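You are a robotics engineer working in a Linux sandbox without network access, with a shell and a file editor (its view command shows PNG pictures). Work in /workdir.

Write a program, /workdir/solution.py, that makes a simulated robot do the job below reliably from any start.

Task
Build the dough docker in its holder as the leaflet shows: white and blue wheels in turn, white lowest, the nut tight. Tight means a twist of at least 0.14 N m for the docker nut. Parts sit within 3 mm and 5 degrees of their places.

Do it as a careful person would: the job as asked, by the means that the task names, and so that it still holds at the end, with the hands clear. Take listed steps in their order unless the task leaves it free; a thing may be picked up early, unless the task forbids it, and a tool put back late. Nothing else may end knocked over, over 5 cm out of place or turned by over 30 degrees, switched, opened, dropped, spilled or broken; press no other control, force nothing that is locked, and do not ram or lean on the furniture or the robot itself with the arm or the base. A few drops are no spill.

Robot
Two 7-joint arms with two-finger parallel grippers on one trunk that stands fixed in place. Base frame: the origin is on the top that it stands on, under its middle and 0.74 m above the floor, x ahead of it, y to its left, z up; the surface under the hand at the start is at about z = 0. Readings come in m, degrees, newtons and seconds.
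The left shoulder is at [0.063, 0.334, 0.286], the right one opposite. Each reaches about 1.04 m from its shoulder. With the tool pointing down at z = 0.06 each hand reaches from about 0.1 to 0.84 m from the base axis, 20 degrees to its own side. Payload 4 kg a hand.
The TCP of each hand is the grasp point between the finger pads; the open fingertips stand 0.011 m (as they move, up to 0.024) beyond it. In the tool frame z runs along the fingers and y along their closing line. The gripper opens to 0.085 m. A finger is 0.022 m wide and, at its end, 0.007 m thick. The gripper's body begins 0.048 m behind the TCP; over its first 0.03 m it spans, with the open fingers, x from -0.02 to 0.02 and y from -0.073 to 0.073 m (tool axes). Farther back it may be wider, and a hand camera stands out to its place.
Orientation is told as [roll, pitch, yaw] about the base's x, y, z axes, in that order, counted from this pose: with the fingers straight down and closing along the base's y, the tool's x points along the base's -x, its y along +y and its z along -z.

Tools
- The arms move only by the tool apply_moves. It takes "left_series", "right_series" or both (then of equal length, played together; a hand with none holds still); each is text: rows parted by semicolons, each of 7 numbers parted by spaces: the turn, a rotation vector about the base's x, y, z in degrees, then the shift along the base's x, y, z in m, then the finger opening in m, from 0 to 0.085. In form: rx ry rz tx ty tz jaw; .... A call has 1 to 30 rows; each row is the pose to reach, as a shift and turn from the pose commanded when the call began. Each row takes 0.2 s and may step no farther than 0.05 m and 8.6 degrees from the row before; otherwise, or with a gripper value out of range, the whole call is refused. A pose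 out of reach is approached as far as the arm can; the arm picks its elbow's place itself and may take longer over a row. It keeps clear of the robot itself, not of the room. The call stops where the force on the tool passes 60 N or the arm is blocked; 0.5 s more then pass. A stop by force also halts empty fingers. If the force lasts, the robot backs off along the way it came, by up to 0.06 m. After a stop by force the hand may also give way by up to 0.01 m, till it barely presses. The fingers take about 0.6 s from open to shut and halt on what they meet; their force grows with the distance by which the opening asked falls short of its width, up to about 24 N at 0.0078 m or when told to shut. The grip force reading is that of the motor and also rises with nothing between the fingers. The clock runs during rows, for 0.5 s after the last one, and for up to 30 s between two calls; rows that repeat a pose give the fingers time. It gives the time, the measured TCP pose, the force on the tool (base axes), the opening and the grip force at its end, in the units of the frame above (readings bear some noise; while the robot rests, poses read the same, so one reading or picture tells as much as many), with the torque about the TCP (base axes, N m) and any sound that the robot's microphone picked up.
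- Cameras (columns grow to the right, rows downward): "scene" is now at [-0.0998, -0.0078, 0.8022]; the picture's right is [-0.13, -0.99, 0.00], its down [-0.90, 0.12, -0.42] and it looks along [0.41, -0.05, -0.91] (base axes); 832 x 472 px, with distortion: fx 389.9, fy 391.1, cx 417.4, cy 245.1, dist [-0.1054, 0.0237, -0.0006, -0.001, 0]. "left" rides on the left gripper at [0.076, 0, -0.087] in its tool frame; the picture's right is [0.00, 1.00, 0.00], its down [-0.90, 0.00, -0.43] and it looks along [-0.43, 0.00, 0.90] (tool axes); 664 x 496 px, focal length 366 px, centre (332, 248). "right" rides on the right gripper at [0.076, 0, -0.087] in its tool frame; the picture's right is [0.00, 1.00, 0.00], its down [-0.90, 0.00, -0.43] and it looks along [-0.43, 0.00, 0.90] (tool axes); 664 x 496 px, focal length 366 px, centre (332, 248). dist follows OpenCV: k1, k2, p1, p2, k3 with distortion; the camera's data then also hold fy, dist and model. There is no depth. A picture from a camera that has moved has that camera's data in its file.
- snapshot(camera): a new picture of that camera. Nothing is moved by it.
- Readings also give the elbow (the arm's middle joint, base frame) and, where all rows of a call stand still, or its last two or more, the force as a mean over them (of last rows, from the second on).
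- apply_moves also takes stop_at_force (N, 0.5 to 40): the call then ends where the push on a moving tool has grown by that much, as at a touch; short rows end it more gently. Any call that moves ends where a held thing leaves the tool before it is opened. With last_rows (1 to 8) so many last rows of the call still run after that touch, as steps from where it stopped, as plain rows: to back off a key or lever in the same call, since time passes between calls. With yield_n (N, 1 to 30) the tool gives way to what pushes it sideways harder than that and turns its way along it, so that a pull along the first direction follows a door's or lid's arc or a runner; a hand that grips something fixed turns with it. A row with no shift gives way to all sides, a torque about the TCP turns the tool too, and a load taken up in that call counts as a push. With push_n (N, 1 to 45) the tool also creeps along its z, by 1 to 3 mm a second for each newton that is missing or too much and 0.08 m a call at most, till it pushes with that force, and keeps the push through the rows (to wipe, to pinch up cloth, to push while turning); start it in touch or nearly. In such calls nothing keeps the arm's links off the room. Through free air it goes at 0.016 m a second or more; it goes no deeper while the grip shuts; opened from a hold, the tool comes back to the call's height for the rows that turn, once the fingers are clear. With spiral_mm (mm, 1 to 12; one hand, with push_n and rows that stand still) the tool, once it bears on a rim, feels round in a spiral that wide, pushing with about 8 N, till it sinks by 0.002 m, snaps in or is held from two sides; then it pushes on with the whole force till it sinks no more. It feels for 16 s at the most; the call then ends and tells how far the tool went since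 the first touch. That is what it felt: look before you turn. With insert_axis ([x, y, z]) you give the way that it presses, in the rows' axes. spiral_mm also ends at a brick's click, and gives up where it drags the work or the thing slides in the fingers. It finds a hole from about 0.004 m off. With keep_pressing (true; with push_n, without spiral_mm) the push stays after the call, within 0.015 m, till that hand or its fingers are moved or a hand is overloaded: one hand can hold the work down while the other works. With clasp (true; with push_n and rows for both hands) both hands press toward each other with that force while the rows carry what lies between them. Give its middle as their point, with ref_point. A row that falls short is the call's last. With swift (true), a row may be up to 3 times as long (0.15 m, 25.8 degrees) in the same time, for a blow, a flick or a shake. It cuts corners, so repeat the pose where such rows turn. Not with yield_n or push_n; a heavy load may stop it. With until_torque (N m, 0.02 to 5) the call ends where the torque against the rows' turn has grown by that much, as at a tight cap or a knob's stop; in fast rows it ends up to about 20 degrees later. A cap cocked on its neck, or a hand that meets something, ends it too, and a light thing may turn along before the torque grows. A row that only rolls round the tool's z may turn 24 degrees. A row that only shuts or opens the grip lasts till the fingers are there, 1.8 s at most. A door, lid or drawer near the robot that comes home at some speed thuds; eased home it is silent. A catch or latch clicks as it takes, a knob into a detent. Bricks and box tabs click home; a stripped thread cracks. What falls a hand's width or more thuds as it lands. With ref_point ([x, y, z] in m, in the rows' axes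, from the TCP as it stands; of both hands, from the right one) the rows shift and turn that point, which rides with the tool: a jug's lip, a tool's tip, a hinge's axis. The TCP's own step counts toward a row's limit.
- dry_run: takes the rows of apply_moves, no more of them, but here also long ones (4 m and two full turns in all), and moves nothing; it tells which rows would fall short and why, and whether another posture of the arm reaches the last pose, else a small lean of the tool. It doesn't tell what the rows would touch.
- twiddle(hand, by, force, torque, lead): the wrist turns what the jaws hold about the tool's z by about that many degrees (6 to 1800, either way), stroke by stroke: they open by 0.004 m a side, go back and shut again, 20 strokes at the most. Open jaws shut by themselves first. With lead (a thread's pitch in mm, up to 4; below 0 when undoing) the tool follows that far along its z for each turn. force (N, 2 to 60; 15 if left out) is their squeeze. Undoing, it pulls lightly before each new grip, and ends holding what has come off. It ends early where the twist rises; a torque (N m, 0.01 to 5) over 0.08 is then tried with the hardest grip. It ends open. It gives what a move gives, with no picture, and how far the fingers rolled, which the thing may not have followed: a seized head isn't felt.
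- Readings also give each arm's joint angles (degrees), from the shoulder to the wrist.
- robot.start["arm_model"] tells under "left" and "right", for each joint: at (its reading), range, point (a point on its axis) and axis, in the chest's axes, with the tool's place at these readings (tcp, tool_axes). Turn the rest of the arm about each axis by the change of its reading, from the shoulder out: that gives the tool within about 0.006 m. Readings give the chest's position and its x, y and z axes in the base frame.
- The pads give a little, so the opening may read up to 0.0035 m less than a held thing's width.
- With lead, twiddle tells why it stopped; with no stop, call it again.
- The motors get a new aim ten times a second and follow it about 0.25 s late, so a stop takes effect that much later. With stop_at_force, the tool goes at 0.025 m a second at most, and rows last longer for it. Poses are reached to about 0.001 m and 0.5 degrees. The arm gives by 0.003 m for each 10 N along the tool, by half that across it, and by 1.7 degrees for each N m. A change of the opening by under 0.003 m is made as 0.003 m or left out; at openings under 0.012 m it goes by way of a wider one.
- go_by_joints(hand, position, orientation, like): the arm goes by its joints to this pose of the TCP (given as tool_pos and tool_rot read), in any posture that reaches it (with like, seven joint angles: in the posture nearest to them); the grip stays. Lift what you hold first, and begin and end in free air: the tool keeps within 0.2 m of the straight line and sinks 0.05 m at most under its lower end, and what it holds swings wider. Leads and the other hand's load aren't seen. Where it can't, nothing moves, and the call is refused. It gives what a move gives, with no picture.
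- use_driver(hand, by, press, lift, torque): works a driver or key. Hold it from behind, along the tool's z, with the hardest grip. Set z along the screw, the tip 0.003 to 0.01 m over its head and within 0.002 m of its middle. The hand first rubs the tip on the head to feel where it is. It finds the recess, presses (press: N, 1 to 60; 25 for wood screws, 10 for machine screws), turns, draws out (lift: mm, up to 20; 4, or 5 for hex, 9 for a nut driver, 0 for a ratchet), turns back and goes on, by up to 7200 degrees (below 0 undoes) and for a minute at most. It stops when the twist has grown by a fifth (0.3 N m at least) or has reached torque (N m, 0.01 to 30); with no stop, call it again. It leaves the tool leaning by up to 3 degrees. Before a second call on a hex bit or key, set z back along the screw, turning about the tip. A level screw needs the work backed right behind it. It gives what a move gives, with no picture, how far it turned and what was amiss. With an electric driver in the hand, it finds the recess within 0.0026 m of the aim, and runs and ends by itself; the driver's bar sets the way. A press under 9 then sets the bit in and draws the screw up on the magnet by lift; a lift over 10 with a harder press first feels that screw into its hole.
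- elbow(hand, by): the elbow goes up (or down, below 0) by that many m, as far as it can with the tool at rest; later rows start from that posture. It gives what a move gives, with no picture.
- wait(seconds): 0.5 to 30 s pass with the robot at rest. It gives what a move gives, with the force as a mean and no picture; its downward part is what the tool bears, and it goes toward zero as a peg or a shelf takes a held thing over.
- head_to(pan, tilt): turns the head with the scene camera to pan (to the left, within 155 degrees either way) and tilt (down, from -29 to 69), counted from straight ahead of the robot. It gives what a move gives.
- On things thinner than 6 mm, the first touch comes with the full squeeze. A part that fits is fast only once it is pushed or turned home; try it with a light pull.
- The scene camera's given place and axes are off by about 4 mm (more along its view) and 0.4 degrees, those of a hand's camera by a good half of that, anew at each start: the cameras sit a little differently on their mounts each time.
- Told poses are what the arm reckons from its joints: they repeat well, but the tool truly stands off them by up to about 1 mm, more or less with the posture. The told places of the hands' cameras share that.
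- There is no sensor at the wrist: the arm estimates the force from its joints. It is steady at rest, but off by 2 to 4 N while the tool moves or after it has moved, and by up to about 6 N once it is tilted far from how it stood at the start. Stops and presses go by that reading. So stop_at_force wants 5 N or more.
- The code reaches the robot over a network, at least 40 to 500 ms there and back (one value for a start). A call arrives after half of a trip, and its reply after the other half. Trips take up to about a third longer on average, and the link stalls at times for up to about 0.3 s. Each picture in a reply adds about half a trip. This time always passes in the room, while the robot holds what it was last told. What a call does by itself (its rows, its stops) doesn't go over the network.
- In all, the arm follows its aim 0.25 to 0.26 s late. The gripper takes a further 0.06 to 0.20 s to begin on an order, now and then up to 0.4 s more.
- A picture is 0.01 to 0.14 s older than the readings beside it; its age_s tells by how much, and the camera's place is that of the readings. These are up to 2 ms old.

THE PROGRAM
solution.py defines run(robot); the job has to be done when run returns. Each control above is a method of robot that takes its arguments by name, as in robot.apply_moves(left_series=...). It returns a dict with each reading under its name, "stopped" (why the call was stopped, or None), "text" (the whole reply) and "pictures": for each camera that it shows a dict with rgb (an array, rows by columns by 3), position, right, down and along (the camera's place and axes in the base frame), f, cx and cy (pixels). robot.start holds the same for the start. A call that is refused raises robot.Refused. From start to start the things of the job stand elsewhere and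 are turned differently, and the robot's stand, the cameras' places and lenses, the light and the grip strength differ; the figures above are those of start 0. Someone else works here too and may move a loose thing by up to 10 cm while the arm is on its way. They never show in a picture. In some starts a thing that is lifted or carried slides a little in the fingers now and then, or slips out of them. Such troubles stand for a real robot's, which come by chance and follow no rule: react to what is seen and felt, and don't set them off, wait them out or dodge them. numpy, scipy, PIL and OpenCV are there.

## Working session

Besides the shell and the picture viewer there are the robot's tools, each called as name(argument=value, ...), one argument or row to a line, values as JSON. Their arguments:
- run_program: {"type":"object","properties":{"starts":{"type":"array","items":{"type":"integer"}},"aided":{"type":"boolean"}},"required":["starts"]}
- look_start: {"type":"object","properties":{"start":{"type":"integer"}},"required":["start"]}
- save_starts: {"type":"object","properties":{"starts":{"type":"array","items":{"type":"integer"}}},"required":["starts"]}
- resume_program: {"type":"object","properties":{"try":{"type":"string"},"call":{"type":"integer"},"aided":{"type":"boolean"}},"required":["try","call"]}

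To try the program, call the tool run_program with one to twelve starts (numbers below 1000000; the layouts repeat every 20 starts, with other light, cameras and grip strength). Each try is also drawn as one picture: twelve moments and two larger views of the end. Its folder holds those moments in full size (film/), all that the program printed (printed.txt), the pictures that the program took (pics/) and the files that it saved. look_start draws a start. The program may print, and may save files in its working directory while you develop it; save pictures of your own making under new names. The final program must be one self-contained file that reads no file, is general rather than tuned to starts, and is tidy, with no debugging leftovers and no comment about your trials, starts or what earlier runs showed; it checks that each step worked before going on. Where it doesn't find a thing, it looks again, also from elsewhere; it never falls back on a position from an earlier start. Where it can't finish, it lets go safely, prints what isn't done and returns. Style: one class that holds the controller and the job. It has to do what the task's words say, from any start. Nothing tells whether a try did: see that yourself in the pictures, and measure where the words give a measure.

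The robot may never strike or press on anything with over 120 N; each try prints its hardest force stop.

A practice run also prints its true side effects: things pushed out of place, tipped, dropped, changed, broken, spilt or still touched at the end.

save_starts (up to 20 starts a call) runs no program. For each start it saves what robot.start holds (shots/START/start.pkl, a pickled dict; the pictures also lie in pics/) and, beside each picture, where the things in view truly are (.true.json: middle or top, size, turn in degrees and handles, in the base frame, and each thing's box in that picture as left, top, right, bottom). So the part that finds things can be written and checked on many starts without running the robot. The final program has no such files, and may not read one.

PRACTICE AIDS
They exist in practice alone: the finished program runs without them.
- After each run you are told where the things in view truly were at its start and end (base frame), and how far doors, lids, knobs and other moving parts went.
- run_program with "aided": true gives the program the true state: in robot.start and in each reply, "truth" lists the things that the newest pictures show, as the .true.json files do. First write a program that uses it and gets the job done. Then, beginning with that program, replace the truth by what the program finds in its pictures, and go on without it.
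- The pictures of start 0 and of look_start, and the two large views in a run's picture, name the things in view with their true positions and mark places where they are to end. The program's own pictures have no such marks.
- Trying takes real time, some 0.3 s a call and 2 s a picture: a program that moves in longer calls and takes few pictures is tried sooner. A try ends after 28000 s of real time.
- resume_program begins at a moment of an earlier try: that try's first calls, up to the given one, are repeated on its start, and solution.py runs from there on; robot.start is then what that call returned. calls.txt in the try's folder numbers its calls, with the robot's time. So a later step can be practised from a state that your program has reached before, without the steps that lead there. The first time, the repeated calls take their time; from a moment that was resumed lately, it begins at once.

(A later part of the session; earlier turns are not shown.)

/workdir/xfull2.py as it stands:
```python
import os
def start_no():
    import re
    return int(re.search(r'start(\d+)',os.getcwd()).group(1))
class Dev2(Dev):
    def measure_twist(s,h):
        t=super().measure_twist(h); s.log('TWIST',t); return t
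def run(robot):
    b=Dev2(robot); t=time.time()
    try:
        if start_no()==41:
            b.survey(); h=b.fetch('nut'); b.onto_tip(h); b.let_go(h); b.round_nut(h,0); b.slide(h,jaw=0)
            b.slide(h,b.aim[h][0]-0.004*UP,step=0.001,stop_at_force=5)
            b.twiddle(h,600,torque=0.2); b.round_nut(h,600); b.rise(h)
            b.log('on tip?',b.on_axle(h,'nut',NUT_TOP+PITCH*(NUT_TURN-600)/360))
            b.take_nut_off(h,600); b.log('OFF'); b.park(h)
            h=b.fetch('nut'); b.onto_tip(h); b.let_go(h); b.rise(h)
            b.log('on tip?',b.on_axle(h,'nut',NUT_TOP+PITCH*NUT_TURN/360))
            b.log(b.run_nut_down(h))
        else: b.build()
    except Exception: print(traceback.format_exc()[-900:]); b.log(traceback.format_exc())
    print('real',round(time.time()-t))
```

run_program(
  starts=[42,43,45,46,47,48,50,52,53,54,56,59],
  aided=true,
)

```text
start 42: the program ran to its end; ended at 431 s after 245 calls; force stops 0; side effects: none; picture: runs/016_start42/film.png
truly, at the start (base frame, m): end disc middle [0.231, -0.125, 0.004], turned 168.0 degrees; white pin wheel middle [0.273, -0.298, 0.005], turned -177.0 degrees; wheel spacer middle [0.256, -0.211, 0.005], turned -136.0 degrees; blue pin wheel middle [0.222, -0.039, 0.005], turned 111.0 degrees; wheel spacer middle [0.412, -0.166, 0.005], turned -38.0 degrees; white pin wheel middle [0.371, 0.066, 0.005], turned -44.0 degrees; wheel spacer middle [0.181, -0.221, 0.005], turned 178.0 degrees; blue pin wheel middle [0.02, 0.156, 0.005], turned -166.0 degrees; wheel spacer middle [0.426, -0.282, 0.005], turned 139.0 degrees; white pin wheel middle [0.203, 0.264, 0.005], turned 34.0 degrees; wheel spacer middle [0.099, -0.197, 0.005], turned 120.0 degrees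; blue pin wheel middle [0.275, 0.102, 0.005], turned 11.0 degrees; end disc middle [0.424, -0.013, 0.004], turned 70.0 degrees; docker nut middle [0.365, -0.325, 0.006], turned 97.0 degrees; leaflet middle [0.564, -0.052, 0.133], turned -90.0 degrees; docker frame middle [0.345, -0.122, 0.097], turned -90.0 degrees
truly, at the end (base frame, m): end disc middle [0.052, -0.035, 0.004], turned -15.0 degrees; white pin wheel middle [0.273, -0.298, 0.005], turned -177.0 degrees; wheel spacer middle [0.256, -0.211, 0.005], turned -136.0 degrees; blue pin wheel middle [0.079, 0.022, 0.005], turned -76.0 degrees; wheel spacer middle [0.412, -0.166, 0.005], turned -38.0 degrees; white pin wheel middle [0.345, -0.032, 0.051], turned -57.0 degrees; wheel spacer middle [0.181, -0.221, 0.005], turned 178.0 degrees; blue pin wheel middle [0.02, 0.156, 0.005], turned -166.0 degrees; wheel spacer middle [0.403, -0.067, 0.005], turned 68.0 degrees; white pin wheel middle [0.426, -0.078, 0.01], turned -45.0 degrees; wheel spacer middle [0.099, -0.197, 0.005], turned 120.0 degrees; blue pin wheel middle [0.433, 0.126, 0.005], turned -66.0 degrees; end disc middle [0.345, -0.032, 0.042], turned 25.0 degrees; docker nut middle [0.365, -0.325, 0.006], turned 97.0 degrees
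drops 8 real 674

start 43: the program ran to its end; ended at 811 s after 416 calls; force stops 5, the hardest at 63 N; side effects: none; picture: runs/016_start43/film.png
truly, at the start (base frame, m): end disc middle [0.115, -0.081, 0.004], turned -34.0 degrees; white pin wheel middle [0.297, 0.005, 0.005], turned -77.0 degrees; wheel spacer middle [0.078, -0.2, 0.005], turned -56.0 degrees; blue pin wheel middle [0.413, -0.136, 0.005], turned -113.0 degrees; wheel spacer middle [0.244, -0.19, 0.005], turned 96.0 degrees; white pin wheel middle [0.263, 0.116, 0.005], turned 46.0 degrees; wheel spacer middle [0.283, -0.306, 0.005], turned 15.0 degrees; blue pin wheel middle [0.103, 0.168, 0.005], turned 31.0 degrees; wheel spacer middle [0.162, -0.24, 0.005], turned 54.0 degrees; white pin wheel middle [0.395, 0.055, 0.005], turned -10.0 degrees; wheel spacer middle [0.243, -0.064, 0.005], turned 60.0 degrees; blue pin wheel middle [0.399, 0.15, 0.005], turned 121.0 degrees; end disc middle [0.222, -0.365, 0.004], turned -124.0 degrees; docker nut middle [0.369, -0.434, 0.006], turned 89.0 degrees; leaflet middle [0.564, -0.152, 0.133], turned -90.0 degrees; docker frame middle [0.345, -0.222, 0.097], turned -90.0 degrees
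truly, at the end (base frame, m): white pin wheel middle [0.346, -0.133, 0.051], turned -99.0 degrees; wheel spacer middle [0.161, -0.201, 0.005], turned -63.0 degrees; blue pin wheel middle [0.345, -0.132, 0.071], turned -116.0 degrees; white pin wheel middle [0.263, 0.116, 0.005], turned 46.0 degrees; wheel spacer middle [0.22, -0.3, 0.005], turned -36.0 degrees; blue pin wheel middle [0.103, 0.168, 0.005], turned 31.0 degrees; wheel spacer middle [0.354, -0.203, 0.019], turned 104.0 degrees; white pin wheel middle [0.345, -0.133, 0.091], turned -46.0 degrees; blue pin wheel middle [0.349, -0.055, 0.005], turned 138.0 degrees; end disc middle [0.216, -0.103, 0.004], turned 179.0 degrees; docker nut middle [0.369, -0.434, 0.006], turned 89.0 degrees
missing spacer
drops 2 real 1160

start 45: the program ran to its end; ended at 433 s after 232 calls; force stops 0; side effects: none; picture: runs/016_start45/film.png
truly, at the start (base frame, m): end disc middle [0.247, -0.001, 0.004], turned -90.0 degrees; white pin wheel middle [0.356, 0.371, 0.005], turned -83.0 degrees; wheel spacer middle [0.308, -0.068, 0.005], turned 166.0 degrees; blue pin wheel middle [0.463, 0.098, 0.005], turned -134.0 degrees; wheel spacer middle [0.257, 0.423, 0.005], turned -162.0 degrees; white pin wheel middle [0.309, 0.27, 0.005], turned -151.0 degrees; wheel spacer middle [0.279, -0.215, 0.005], turned 12.0 degrees; blue pin wheel middle [0.466, 0.402, 0.005], turned -119.0 degrees; wheel spacer middle [0.212, 0.155, 0.005], turned -12.0 degrees; white pin wheel middle [0.211, 0.277, 0.005], turned -98.0 degrees; wheel spacer middle [0.187, 0.028, 0.005], turned 135.0 degrees; blue pin wheel middle [0.461, 0.278, 0.005], turned -160.0 degrees; end disc middle [0.111, -0.021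, 0.004], turned 42.0 degrees; docker nut middle [0.337, 0.142, 0.006], turned 92.0 degrees; docker frame middle [0.395, 0.028, 0.097], turned -90.0 degrees; leaflet middle [0.614, 0.098, 0.133], turned -90.0 degrees
truly, at the end (base frame, m): white pin wheel middle [0.395, 0.118, 0.09], turned -135.0 degrees; blue pin wheel middle [0.395, 0.117, 0.071], turned -150.0 degrees; wheel spacer middle [0.257, 0.423, 0.005], turned -162.0 degrees; white pin wheel middle [0.395, 0.117, 0.051], turned -163.0 degrees; blue pin wheel middle [0.329, 0.1, 0.005], turned -15.0 degrees; wheel spacer middle [0.212, 0.155, 0.005], turned -12.0 degrees; white pin wheel middle [0.211, 0.277, 0.005], turned -98.0 degrees; blue pin wheel middle [0.395, 0.117, 0.11], turned 155.0 degrees; end disc middle [0.298, 0.192, 0.004], turned 159.0 degrees; docker nut middle [0.337, 0.142, 0.006], turned 92.0 degrees
drops 2 real 698

start 46: the program ran to its end; ended at 405 s after 230 calls; force stops 0; side effects: none; picture: runs/016_start46/film.png
truly, at the start (base frame, m): end disc middle [0.359, -0.272, 0.004], turned -125.0 degrees; white pin wheel middle [0.107, -0.188, 0.005], turned -86.0 degrees; wheel spacer middle [0.033, 0.107, 0.005], turned -17.0 degrees; blue pin wheel middle [0.249, 0.099, 0.005], turned 179.0 degrees; wheel spacer middle [0.19, 0.084, 0.005], turned -65.0 degrees; white pin wheel middle [0.36, -0.022, 0.005], turned -91.0 degrees; wheel spacer middle [0.251, 0.043, 0.005], turned -75.0 degrees; blue pin wheel middle [0.125, 0.138, 0.005], turned 110.0 degrees; wheel spacer middle [0.311, 0.039, 0.005], turned -107.0 degrees; white pin wheel middle [0.288, 0.251, 0.005], turned 148.0 degrees; wheel spacer middle [0.139, -0.282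, 0.005], turned 135.0 degrees; blue pin wheel middle [0.196, -0.032, 0.005], turned 157.0 degrees; end disc middle [0.087, 0.04, 0.004], turned 61.0 degrees; docker nut middle [0.193, -0.135, 0.006], turned 178.0 degrees; docker frame middle [0.295, -0.122, 0.097], turned -90.0 degrees; leaflet middle [0.518, -0.037, 0.133], turned -89.0 degrees
truly, at the end (base frame, m): white pin wheel middle [0.359, -0.095, 0.005], turned -45.0 degrees; wheel spacer middle [0.033, 0.107, 0.005], turned -17.0 degrees; blue pin wheel middle [0.249, 0.099, 0.005], turned 179.0 degrees; wheel spacer middle [0.345, 0.284, 0.01], turned -108.0 degrees; white pin wheel middle [0.295, -0.032, 0.051], turned -74.0 degrees; blue pin wheel middle [0.125, 0.138, 0.005], turned 110.0 degrees; white pin wheel middle [0.295, -0.032, 0.091], turned 165.0 degrees; wheel spacer middle [0.139, -0.282, 0.005], turned 135.0 degrees; blue pin wheel middle [0.295, -0.032, 0.071], turned 118.0 degrees; end disc middle [0.397, -0.039, 0.004], turned 84.0 degrees; docker nut middle [0.131, -0.049, 0.006], turned 72.0 degrees
drops 4 real 690

start 47: the program ran to its end; ended at 1649 s after 861 calls; force stops 0; side effects: none; picture: runs/016_start47/film.png
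truly, at the start (base frame, m): end disc middle [0.168, -0.356, 0.004], turned 78.0 degrees; white pin wheel middle [0.109, -0.067, 0.005], turned 78.0 degrees; wheel spacer middle [0.333, -0.367, 0.005], turned -40.0 degrees; blue pin wheel middle [0.23, 0.188, 0.005], turned -179.0 degrees; wheel spacer middle [0.149, 0.094, 0.005], turned -106.0 degrees; white pin wheel middle [0.363, 0.025, 0.005], turned -38.0 degrees; wheel spacer middle [0.295, -0.093, 0.005], turned 149.0 degrees; blue pin wheel middle [0.486, 0.189, 0.005], turned -161.0 degrees; wheel spacer middle [0.201, -0.188, 0.005], turned -112.0 degrees; white pin wheel middle [0.055, 0.136, 0.005], turned -112.0 degrees; wheel spacer middle [0.255, -0.344, 0.005], turned 77.0 degrees; blue pin wheel middle [0.468, 0.076, 0.005], turned 27.0 degrees; end disc middle [0.24, -0.012, 0.004], turned -169.0 degrees; docker nut middle [0.259, -0.252, 0.006], turned 97.0 degrees; docker frame middle [0.345, -0.172, 0.097], turned -90.0 degrees; leaflet middle [0.562, -0.197, 0.133], turned -87.0 degrees
truly, at the end (base frame, m): end disc middle [0.252, -0.154, 0.004], turned 47.0 degrees; white pin wheel middle [0.108, -0.067, 0.005], turned 78.0 degrees; wheel spacer middle [0.387, 0.17, 0.005], turned 56.0 degrees; blue pin wheel middle [0.23, 0.188, 0.005], turned -179.0 degrees; wheel spacer middle [0.16, 0.081, 0.005], turned -135.0 degrees; white pin wheel middle [0.345, -0.082, 0.051], turned -29.0 degrees; wheel spacer middle [0.34, 0.1, 0.005], turned -46.0 degrees; blue pin wheel middle [0.161, -0.046, 0.005], turned 60.0 degrees; wheel spacer middle [0.259, 0.036, 0.005], turned -79.0 degrees; white pin wheel middle [0.055, 0.136, 0.005], turned -112.0 degrees; wheel spacer middle [0.22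, -0.3, 0.005], turned 28.0 degrees; blue pin wheel middle [0.468, 0.076, 0.005], turned 27.0 degrees; docker nut middle [0.398, -0.156, 0.013], turned 4.0 degrees
missing spacer
drops 12 real 2066

start 48: the program ran to its end; ended at 347 s after 202 calls; force stops 0; side effects: none; picture: runs/016_start48/film.png
truly, at the start (base frame, m): end disc middle [0.302, 0.144, 0.004], turned -129.0 degrees; white pin wheel middle [0.15, -0.045, 0.005], turned 161.0 degrees; wheel spacer middle [0.402, 0.016, 0.005], turned 2.0 degrees; blue pin wheel middle [0.223, 0.221, 0.005], turned -163.0 degrees; wheel spacer middle [0.209, -0.368, 0.005], turned 93.0 degrees; white pin wheel middle [0.212, 0.085, 0.005], turned 108.0 degrees; wheel spacer middle [0.273, -0.008, 0.005], turned -124.0 degrees; blue pin wheel middle [0.075, 0.111, 0.005], turned -116.0 degrees; wheel spacer middle [0.112, -0.121, 0.005], turned 145.0 degrees; white pin wheel middle [0.23, -0.145, 0.005], turned -74.0 degrees; wheel spacer middle [0.406, -0.114, 0.005], turned -127.0 degrees; blue pin wheel middle [0.398, 0.242, 0.005], turned -52.0 degrees; end disc middle [0.091, -0.205, 0.004], turned -85.0 degrees; docker nut middle [0.191, -0.226, 0.006], turned -70.0 degrees; docker frame middle [0.345, -0.122, 0.097], turned -90.0 degrees; leaflet middle [0.572, -0.126, 0.133], turned -90.0 degrees
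truly, at the end (base frame, m): white pin wheel middle [0.434, -0.198, 0.008], turned -38.0 degrees; wheel spacer middle [0.444, -0.165, 0.005], turned -169.0 degrees; blue pin wheel middle [0.172, 0.231, 0.005], turned -161.0 degrees; wheel spacer middle [0.209, -0.368, 0.005], turned 93.0 degrees; white pin wheel middle [0.346, -0.033, 0.051], turned 95.0 degrees; wheel spacer middle [0.455, -0.084, 0.005], turned 56.0 degrees; blue pin wheel middle [-0.022, -0.18, 0.005], turned -148.0 degrees; wheel spacer middle [0.112, -0.121, 0.005], turned 145.0 degrees; white pin wheel middle [0.23, -0.145, 0.005], turned -74.0 degrees; wheel spacer middle [0.406, -0.114, 0.005], turned -127.0 degrees; blue pin wheel middle [0.398, 0.242, 0.005], turned -52.0 degrees; end disc middle [0.091, -0.205, 0.004], turned -85.0 degrees; docker nut middle [0.405, 0.015, 0.006], turned 163.0 degrees
drops 6 real 560

start 50: the program ran to its end; ended at 854 s after 455 calls; force stops 0; side effects: docker nut on the floor; picture: runs/016_start50/film.png
truly, at the start (base frame, m): end disc middle [0.319, -0.37, 0.004], turned -139.0 degrees; white pin wheel middle [0.179, -0.022, 0.005], turned 45.0 degrees; wheel spacer middle [0.296, -0.126, 0.005], turned -165.0 degrees; blue pin wheel middle [0.336, 0.154, 0.005], turned -124.0 degrees; wheel spacer middle [0.49, -0.151, 0.005], turned -7.0 degrees; white pin wheel middle [0.442, 0.138, 0.005], turned 24.0 degrees; wheel spacer middle [0.293, -0.19, 0.005], turned -54.0 degrees; blue pin wheel middle [0.149, 0.218, 0.005], turned -167.0 degrees; wheel spacer middle [0.254, -0.316, 0.005], turned 159.0 degrees; white pin wheel middle [0.193, -0.108, 0.005], turned -93.0 degrees; wheel spacer middle [0.315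, -0.007, 0.005], turned 97.0 degrees; blue pin wheel middle [0.466, 0.32, 0.005], turned 163.0 degrees; end disc middle [0.465, -0.09, 0.004], turned -173.0 degrees; docker nut middle [0.271, -0.076, 0.006], turned -32.0 degrees; docker frame middle [0.395, -0.072, 0.097], turned -90.0 degrees; leaflet middle [0.614, -0.002, 0.133], turned -90.0 degrees
truly, at the end (base frame, m): white pin wheel middle [0.395, 0.018, 0.051], turned 13.0 degrees; blue pin wheel middle [0.395, 0.018, 0.071], turned -156.0 degrees; wheel spacer middle [0.337, 0.038, 0.005], turned 139.0 degrees; white pin wheel middle [0.396, 0.018, 0.09], turned 15.0 degrees; blue pin wheel middle [0.395, 0.018, 0.11], turned -164.0 degrees; wheel spacer middle [0.254, -0.316, 0.005], turned 159.0 degrees; white pin wheel middle [0.193, -0.108, 0.005], turned -93.0 degrees; blue pin wheel middle [0.466, 0.32, 0.005], turned 163.0 degrees; end disc middle [0.166, -0.218, 0.004], turned 109.0 degrees; docker nut middle [-0.145, 0.497, -0.727], turned -153.0 degrees
missing nut
drops 6 real 1228

start 52: the program ran to its end; ended at 481 s after 284 calls; force stops 0; side effects: docker nut is still touched; picture: runs/016_start52/film.png
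truly, at the start (base frame, m): end disc middle [0.473, -0.107, 0.004], turned 11.0 degrees; white pin wheel middle [0.183, 0.301, 0.005], turned -59.0 degrees; wheel spacer middle [0.45, 0.129, 0.005], turned -161.0 degrees; blue pin wheel middle [0.468, -0.035, 0.005], turned -81.0 degrees; wheel spacer middle [0.252, -0.057, 0.005], turned -23.0 degrees; white pin wheel middle [0.3, 0.199, 0.005], turned -56.0 degrees; wheel spacer middle [0.193, -0.113, 0.005], turned 106.0 degrees; blue pin wheel middle [0.157, 0.102, 0.005], turned 30.0 degrees; wheel spacer middle [0.412, -0.237, 0.005], turned 176.0 degrees; white pin wheel middle [0.348, 0.112, 0.005], turned 96.0 degrees; wheel spacer middle [0.328, -0.19, 0.005], turned 69.0 degrees; blue pin wheel middle [0.467, 0.269, 0.005], turned -53.0 degrees; end disc middle [0.239, -0.223, 0.004], turned -19.0 degrees; docker nut middle [0.228, 0.01, 0.006], turned 167.0 degrees; docker frame middle [0.395, -0.072, 0.097], turned -90.0 degrees; leaflet middle [0.614, -0.002, 0.133], turned -90.0 degrees
truly, at the end (base frame, m): end disc middle [0.332, 0.019, 0.004], turned 180.0 degrees; white pin wheel middle [0.183, 0.301, 0.005], turned -59.0 degrees; wheel spacer middle [0.395, 0.018, 0.061], turned -174.0 degrees; blue pin wheel middle [0.395, 0.018, 0.071], turned -66.0 degrees; wheel spacer middle [0.395, 0.017, 0.081], turned 29.0 degrees; white pin wheel middle [0.396, 0.017, 0.09], turned -74.0 degrees; wheel spacer middle [0.395, 0.018, 0.1], turned 110.0 degrees; blue pin wheel middle [0.157, 0.102, 0.005], turned 30.0 degrees; wheel spacer middle [0.412, -0.237, 0.005], turned 176.0 degrees; white pin wheel middle [0.395, 0.018, 0.051], turned 106.0 degrees; wheel spacer middle [0.328, -0.19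, 0.005], turned 69.0 degrees; blue pin wheel middle [0.395, 0.017, 0.11], turned -68.0 degrees; docker nut middle [0.428, -0.302, 0.223], turned 100.0 degrees; docker frame middle [0.395, -0.072, 0.097], turned -90.0 degrees; leaflet middle [0.614, -0.002, 0.133], turned -90.0 degrees
ile "solution.py", line 1387, in set_down
    s.log('SET DOWN',h); super().set_down(h)
                         ~~~~~~~~~~~~~~~~^^^
  File "solution.py", line 1139, in set_down
    raise RuntimeError(f"there is no room to put the {load.kind} down")
RuntimeError: there is no room to put the nut down

The right hand is not parked: there is no room to put the nut down.
drops 4 real 788

start 53: the program ran to its end; ended at 739 s after 386 calls; force stops 0; side effects: none; picture: runs/016_start53/film.png
truly, at the start (base frame, m): end disc middle [0.285, -0.214, 0.004], turned 66.0 degrees; white pin wheel middle [0.086, 0.176, 0.005], turned 111.0 degrees; wheel spacer middle [0.481, 0.157, 0.005], turned -144.0 degrees; blue pin wheel middle [0.342, 0.26, 0.005], turned -90.0 degrees; wheel spacer middle [0.343, 0.019, 0.005], turned -151.0 degrees; white pin wheel middle [0.47, 0.084, 0.005], turned 172.0 degrees; wheel spacer middle [0.411, -0.125, 0.005], turned -158.0 degrees; blue pin wheel middle [0.274, 0.005, 0.005], turned -71.0 degrees; wheel spacer middle [0.216, 0.139, 0.005], turned 154.0 degrees; white pin wheel middle [0.466, 0.243, 0.005], turned -151.0 degrees; wheel spacer middle [0.341, 0.192, 0.005], turned 136.0 degrees; blue pin wheel middle [0.455, 0.409, 0.005], turned -12.0 degrees; end disc middle [0.317, 0.09, 0.004], turned 70.0 degrees; docker nut middle [0.124, -0.049, 0.006], turned 15.0 degrees; docker frame middle [0.395, 0.028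, 0.097], turned -90.0 degrees; leaflet middle [0.618, 0.02, 0.133], turned -90.0 degrees
truly, at the end (base frame, m): end disc middle [0.285, -0.214, 0.004], turned 66.0 degrees; white pin wheel middle [0.086, 0.176, 0.005], turned 111.0 degrees; blue pin wheel middle [0.395, 0.117, 0.071], turned -113.0 degrees; wheel spacer middle [0.343, 0.019, 0.005], turned -151.0 degrees; white pin wheel middle [0.395, 0.118, 0.051], turned 168.0 degrees; blue pin wheel middle [0.395, 0.117, 0.11], turned -28.0 degrees; white pin wheel middle [0.395, 0.117, 0.09], turned -166.0 degrees; blue pin wheel middle [0.455, 0.409, 0.005], turned -12.0 degrees; docker nut middle [0.442, 0.094, 0.013], turned -112.0 degrees
missing nut
drops 1 real 1082

start 54: the program ran to its end; ended at 1282 s after 701 calls; force stops 0; side effects: none; picture: runs/016_start54/film.png
truly, at the start (base frame, m): end disc middle [0.176, 0.243, 0.004], turned -38.0 degrees; white pin wheel middle [0.156, -0.112, 0.005], turned 144.0 degrees; wheel spacer middle [0.145, 0.183, 0.005], turned 39.0 degrees; blue pin wheel middle [0.364, 0.209, 0.005], turned -91.0 degrees; wheel spacer middle [0.19, 0.296, 0.005], turned -27.0 degrees; white pin wheel middle [0.365, 0.341, 0.005], turned -36.0 degrees; wheel spacer middle [0.069, -0.212, 0.005], turned 50.0 degrees; blue pin wheel middle [0.179, 0.397, 0.005], turned -4.0 degrees; wheel spacer middle [0.258, 0.167, 0.005], turned -57.0 degrees; white pin wheel middle [0.135, -0.003, 0.005], turned 9.0 degrees; wheel spacer middle [0.263, 0.056, 0.005], turned 35.0 degrees; blue pin wheel middle [0.413, 0.12, 0.005], turned -91.0 degrees; end disc middle [0.212, 0.05, 0.004], turned 4.0 degrees; docker nut middle [0.23, -0.122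, 0.006], turned 173.0 degrees; docker frame middle [0.345, -0.022, 0.097], turned -90.0 degrees; leaflet middle [0.566, 0.05, 0.133], turned -89.0 degrees
truly, at the end (base frame, m): end disc middle [0.466, 0.245, 0.014], turned -62.0 degrees; white pin wheel middle [0.345, 0.068, 0.051], turned 166.0 degrees; wheel spacer middle [0.161, 0.16, 0.005], turned 22.0 degrees; blue pin wheel middle [0.364, 0.21, 0.005], turned -90.0 degrees; wheel spacer middle [0.461, 0.003, 0.01], turned 1.0 degrees; white pin wheel middle [0.407, 0.223, 0.007], turned -68.0 degrees; wheel spacer middle [0.159, -0.2, 0.005], turned 64.0 degrees; blue pin wheel middle [0.179, 0.397, 0.005], turned -4.0 degrees; wheel spacer middle [0.221, 0.26, 0.005], turned -140.0 degrees; white pin wheel middle [0.135, -0.003, 0.005], turned 9.0 degrees; blue pin wheel middle [0.345, 0.067, 0.071], turned -93.0 degrees; end disc middle [0.345, 0.068, 0.042], turned 5.0 degrees; docker nut middle [0.073, 0.504, 0.006], turned 46.0 degrees
missing spacer
drops 4 real 1634

start 56: the program ran to its end; ended at 583 s after 321 calls; force stops 0; side effects: none; picture: runs/016_start56/film.png
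truly, at the start (base frame, m): end disc middle [0.237, -0.223, 0.004], turned -67.0 degrees; white pin wheel middle [0.364, 0.136, 0.005], turned -56.0 degrees; wheel spacer middle [0.48, -0.154, 0.005], turned 113.0 degrees; blue pin wheel middle [0.527, 0.214, 0.005], turned 112.0 degrees; wheel spacer middle [0.141, -0.052, 0.005], turned 44.0 degrees; white pin wheel middle [0.461, 0.085, 0.005], turned -127.0 degrees; wheel spacer middle [0.184, -0.183, 0.005], turned -15.0 degrees; blue pin wheel middle [0.106, 0.103, 0.005], turned 115.0 degrees; wheel spacer middle [0.3, -0.257, 0.005], turned 100.0 degrees; white pin wheel middle [0.248, 0.104, 0.005], turned 174.0 degrees; wheel spacer middle [0.306, -0.047, 0.005], turned 113.0 degrees; blue pin wheel middle [0.47, -0.064, 0.005], turned 114.0 degrees; end disc middle [0.263, -0.117, 0.004], turned -101.0 degrees; docker nut middle [0.307, -0.195, 0.006], turned -108.0 degrees; docker frame middle [0.395, -0.172, 0.097], turned -90.0 degrees; leaflet middle [0.621, -0.104, 0.133], turned -90.0 degrees
truly, at the end (base frame, m): end disc middle [0.331, -0.154, 0.004], turned -97.0 degrees; white pin wheel middle [0.364, 0.136, 0.005], turned -56.0 degrees; wheel spacer middle [0.383, -0.09, 0.081], turned 117.0 degrees; blue pin wheel middle [0.527, 0.214, 0.005], turned 112.0 degrees; wheel spacer middle [0.16, -0.02, 0.005], turned 43.0 degrees; white pin wheel middle [0.461, 0.085, 0.005], turned -127.0 degrees; wheel spacer middle [0.16, -0.181, 0.005], turned -31.0 degrees; blue pin wheel middle [0.106, 0.103, 0.005], turned 115.0 degrees; wheel spacer middle [0.24, -0.1, 0.005], turned 109.0 degrees; white pin wheel middle [0.395, -0.082, 0.051], turned 166.0 degrees; blue pin wheel middle [0.396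, -0.082, 0.071], turned 117.0 degrees; docker nut middle [0.307, -0.195, 0.006], turned -108.0 degrees
missing spacer
drops 1 real 905

start 59: the program ran to its end; ended at 990 s after 564 calls; force stops 0; side effects: none; picture: runs/016_start59/film.png
truly, at the start (base frame, m): end disc middle [0.196, -0.204, 0.004], turned 126.0 degrees; white pin wheel middle [0.26, -0.119, 0.005], turned 100.0 degrees; wheel spacer middle [0.282, 0.059, 0.005], turned -60.0 degrees; blue pin wheel middle [0.301, 0.274, 0.005], turned -96.0 degrees; wheel spacer middle [0.091, -0.151, 0.005], turned -143.0 degrees; white pin wheel middle [0.391, 0.152, 0.005], turned -8.0 degrees; wheel spacer middle [0.136, -0.163, 0.005], turned 87.0 degrees; blue pin wheel middle [0.249, 0.145, 0.005], turned -2.0 degrees; wheel spacer middle [0.235, 0.036, 0.005], turned 87.0 degrees; white pin wheel middle [0.125, 0.209, 0.005], turned -33.0 degrees; wheel spacer middle [0.268, -0.239, 0.005], turned -72.0 degrees; blue pin wheel middle [0.441, 0.291, 0.005], turned -112.0 degrees; end disc middle [0.132, -0.288, 0.004], turned 2.0 degrees; docker nut middle [0.148, 0.017, 0.006], turned -119.0 degrees; docker frame middle [0.345, -0.072, 0.097], turned -90.0 degrees; leaflet middle [0.558, -0.003, 0.133], turned -89.0 degrees
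truly, at the end (base frame, m): end disc middle [0.345, 0.018, 0.042], turned 105.0 degrees; white pin wheel middle [0.345, 0.017, 0.09], turned -108.0 degrees; wheel spacer middle [0.345, 0.017, 0.061], turned 111.0 degrees; blue pin wheel middle [0.301, 0.274, 0.005], turned -96.0 degrees; wheel spacer middle [0.43, 0.028, 0.005], turned -18.0 degrees; white pin wheel middle [0.345, 0.017, 0.051], turned -45.0 degrees; wheel spacer middle [0.345, 0.017, 0.1], turned 140.0 degrees; blue pin wheel middle [0.345, 0.018, 0.071], turned -23.0 degrees; wheel spacer middle [0.345, 0.017, 0.081], turned 64.0 degrees; white pin wheel middle [0.425, -0.018, 0.005], turned -102.0 degrees; blue pin wheel middle [0.345, 0.017, 0.11], turned -148.0 degrees; end disc middle [0.447, 0.007, 0.009], turned -51.0 degrees; docker nut middle [0.148, 0.017, 0.006], turned -119.0 degrees
Traceback (most recent call last):
  File "solution.py", line 1435, in run
    hand=b.fetch(kind); b.drop(hand,rng); b.give_up_load(hand)
  File "solution.py", line 1113, in fetch
    raise RuntimeError(f"no {kind} could be found and taken")
RuntimeError: no end disc could be found and taken

drops 8 real 1380
```

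```bash
cd /workdir && ls && ls runs | tail -30 && wc -l core.py dev_base.py xfull2.py xres.py && cat lg.sh
```

```text
base_dev.py
core.py
core_v1.py
core_v2.py
dev_base.py
dev_tail.py
e.py
ed.py
geo.py
kin_dev.py
lg.sh
mem.log
mos.py
odd.py
off.py
pics
q.py
runs
shots
solution.py
start0
stats.py
t1.py
t10.py
t11.py
t12.py
t13.py
t2.py
t20.py
t20b.py
t21.py
t22.py
t23.py
t24.py
t25.py
t26.py
t27.py
t28.py
t29.py
t3.py
t30.py
t4.py
t5.py
t6.py
t7.py
t8.py
t9.py
tools_layout.py
x1.py
xdrop.py
xfull.py
xfull2.py
xres.py
014_start10
014_start12
014_start15
014_start17
014_start5
014_start8
015_start20
015_start24
015_start25
015_start27
015_start28
015_start30
015_start32
015_start34
015_start35
015_start37
015_start39
015_start41
016_start42
016_start43
016_start45
016_start46
016_start47
016_start48
016_start50
016_start52
016_start53
016_start54
016_start56
016_start59
 1330 core.py
   67 dev_base.py
   22 xfull2.py
   48 xres.py
 1467 total
#!/bin/bash
# show only the unusual lines of a log
grep -v -E "\]   tip \[|on True|seated .* True|load True|fail 0 OK" runs/$1/log.txt | cut -c1-${2:-200}
```

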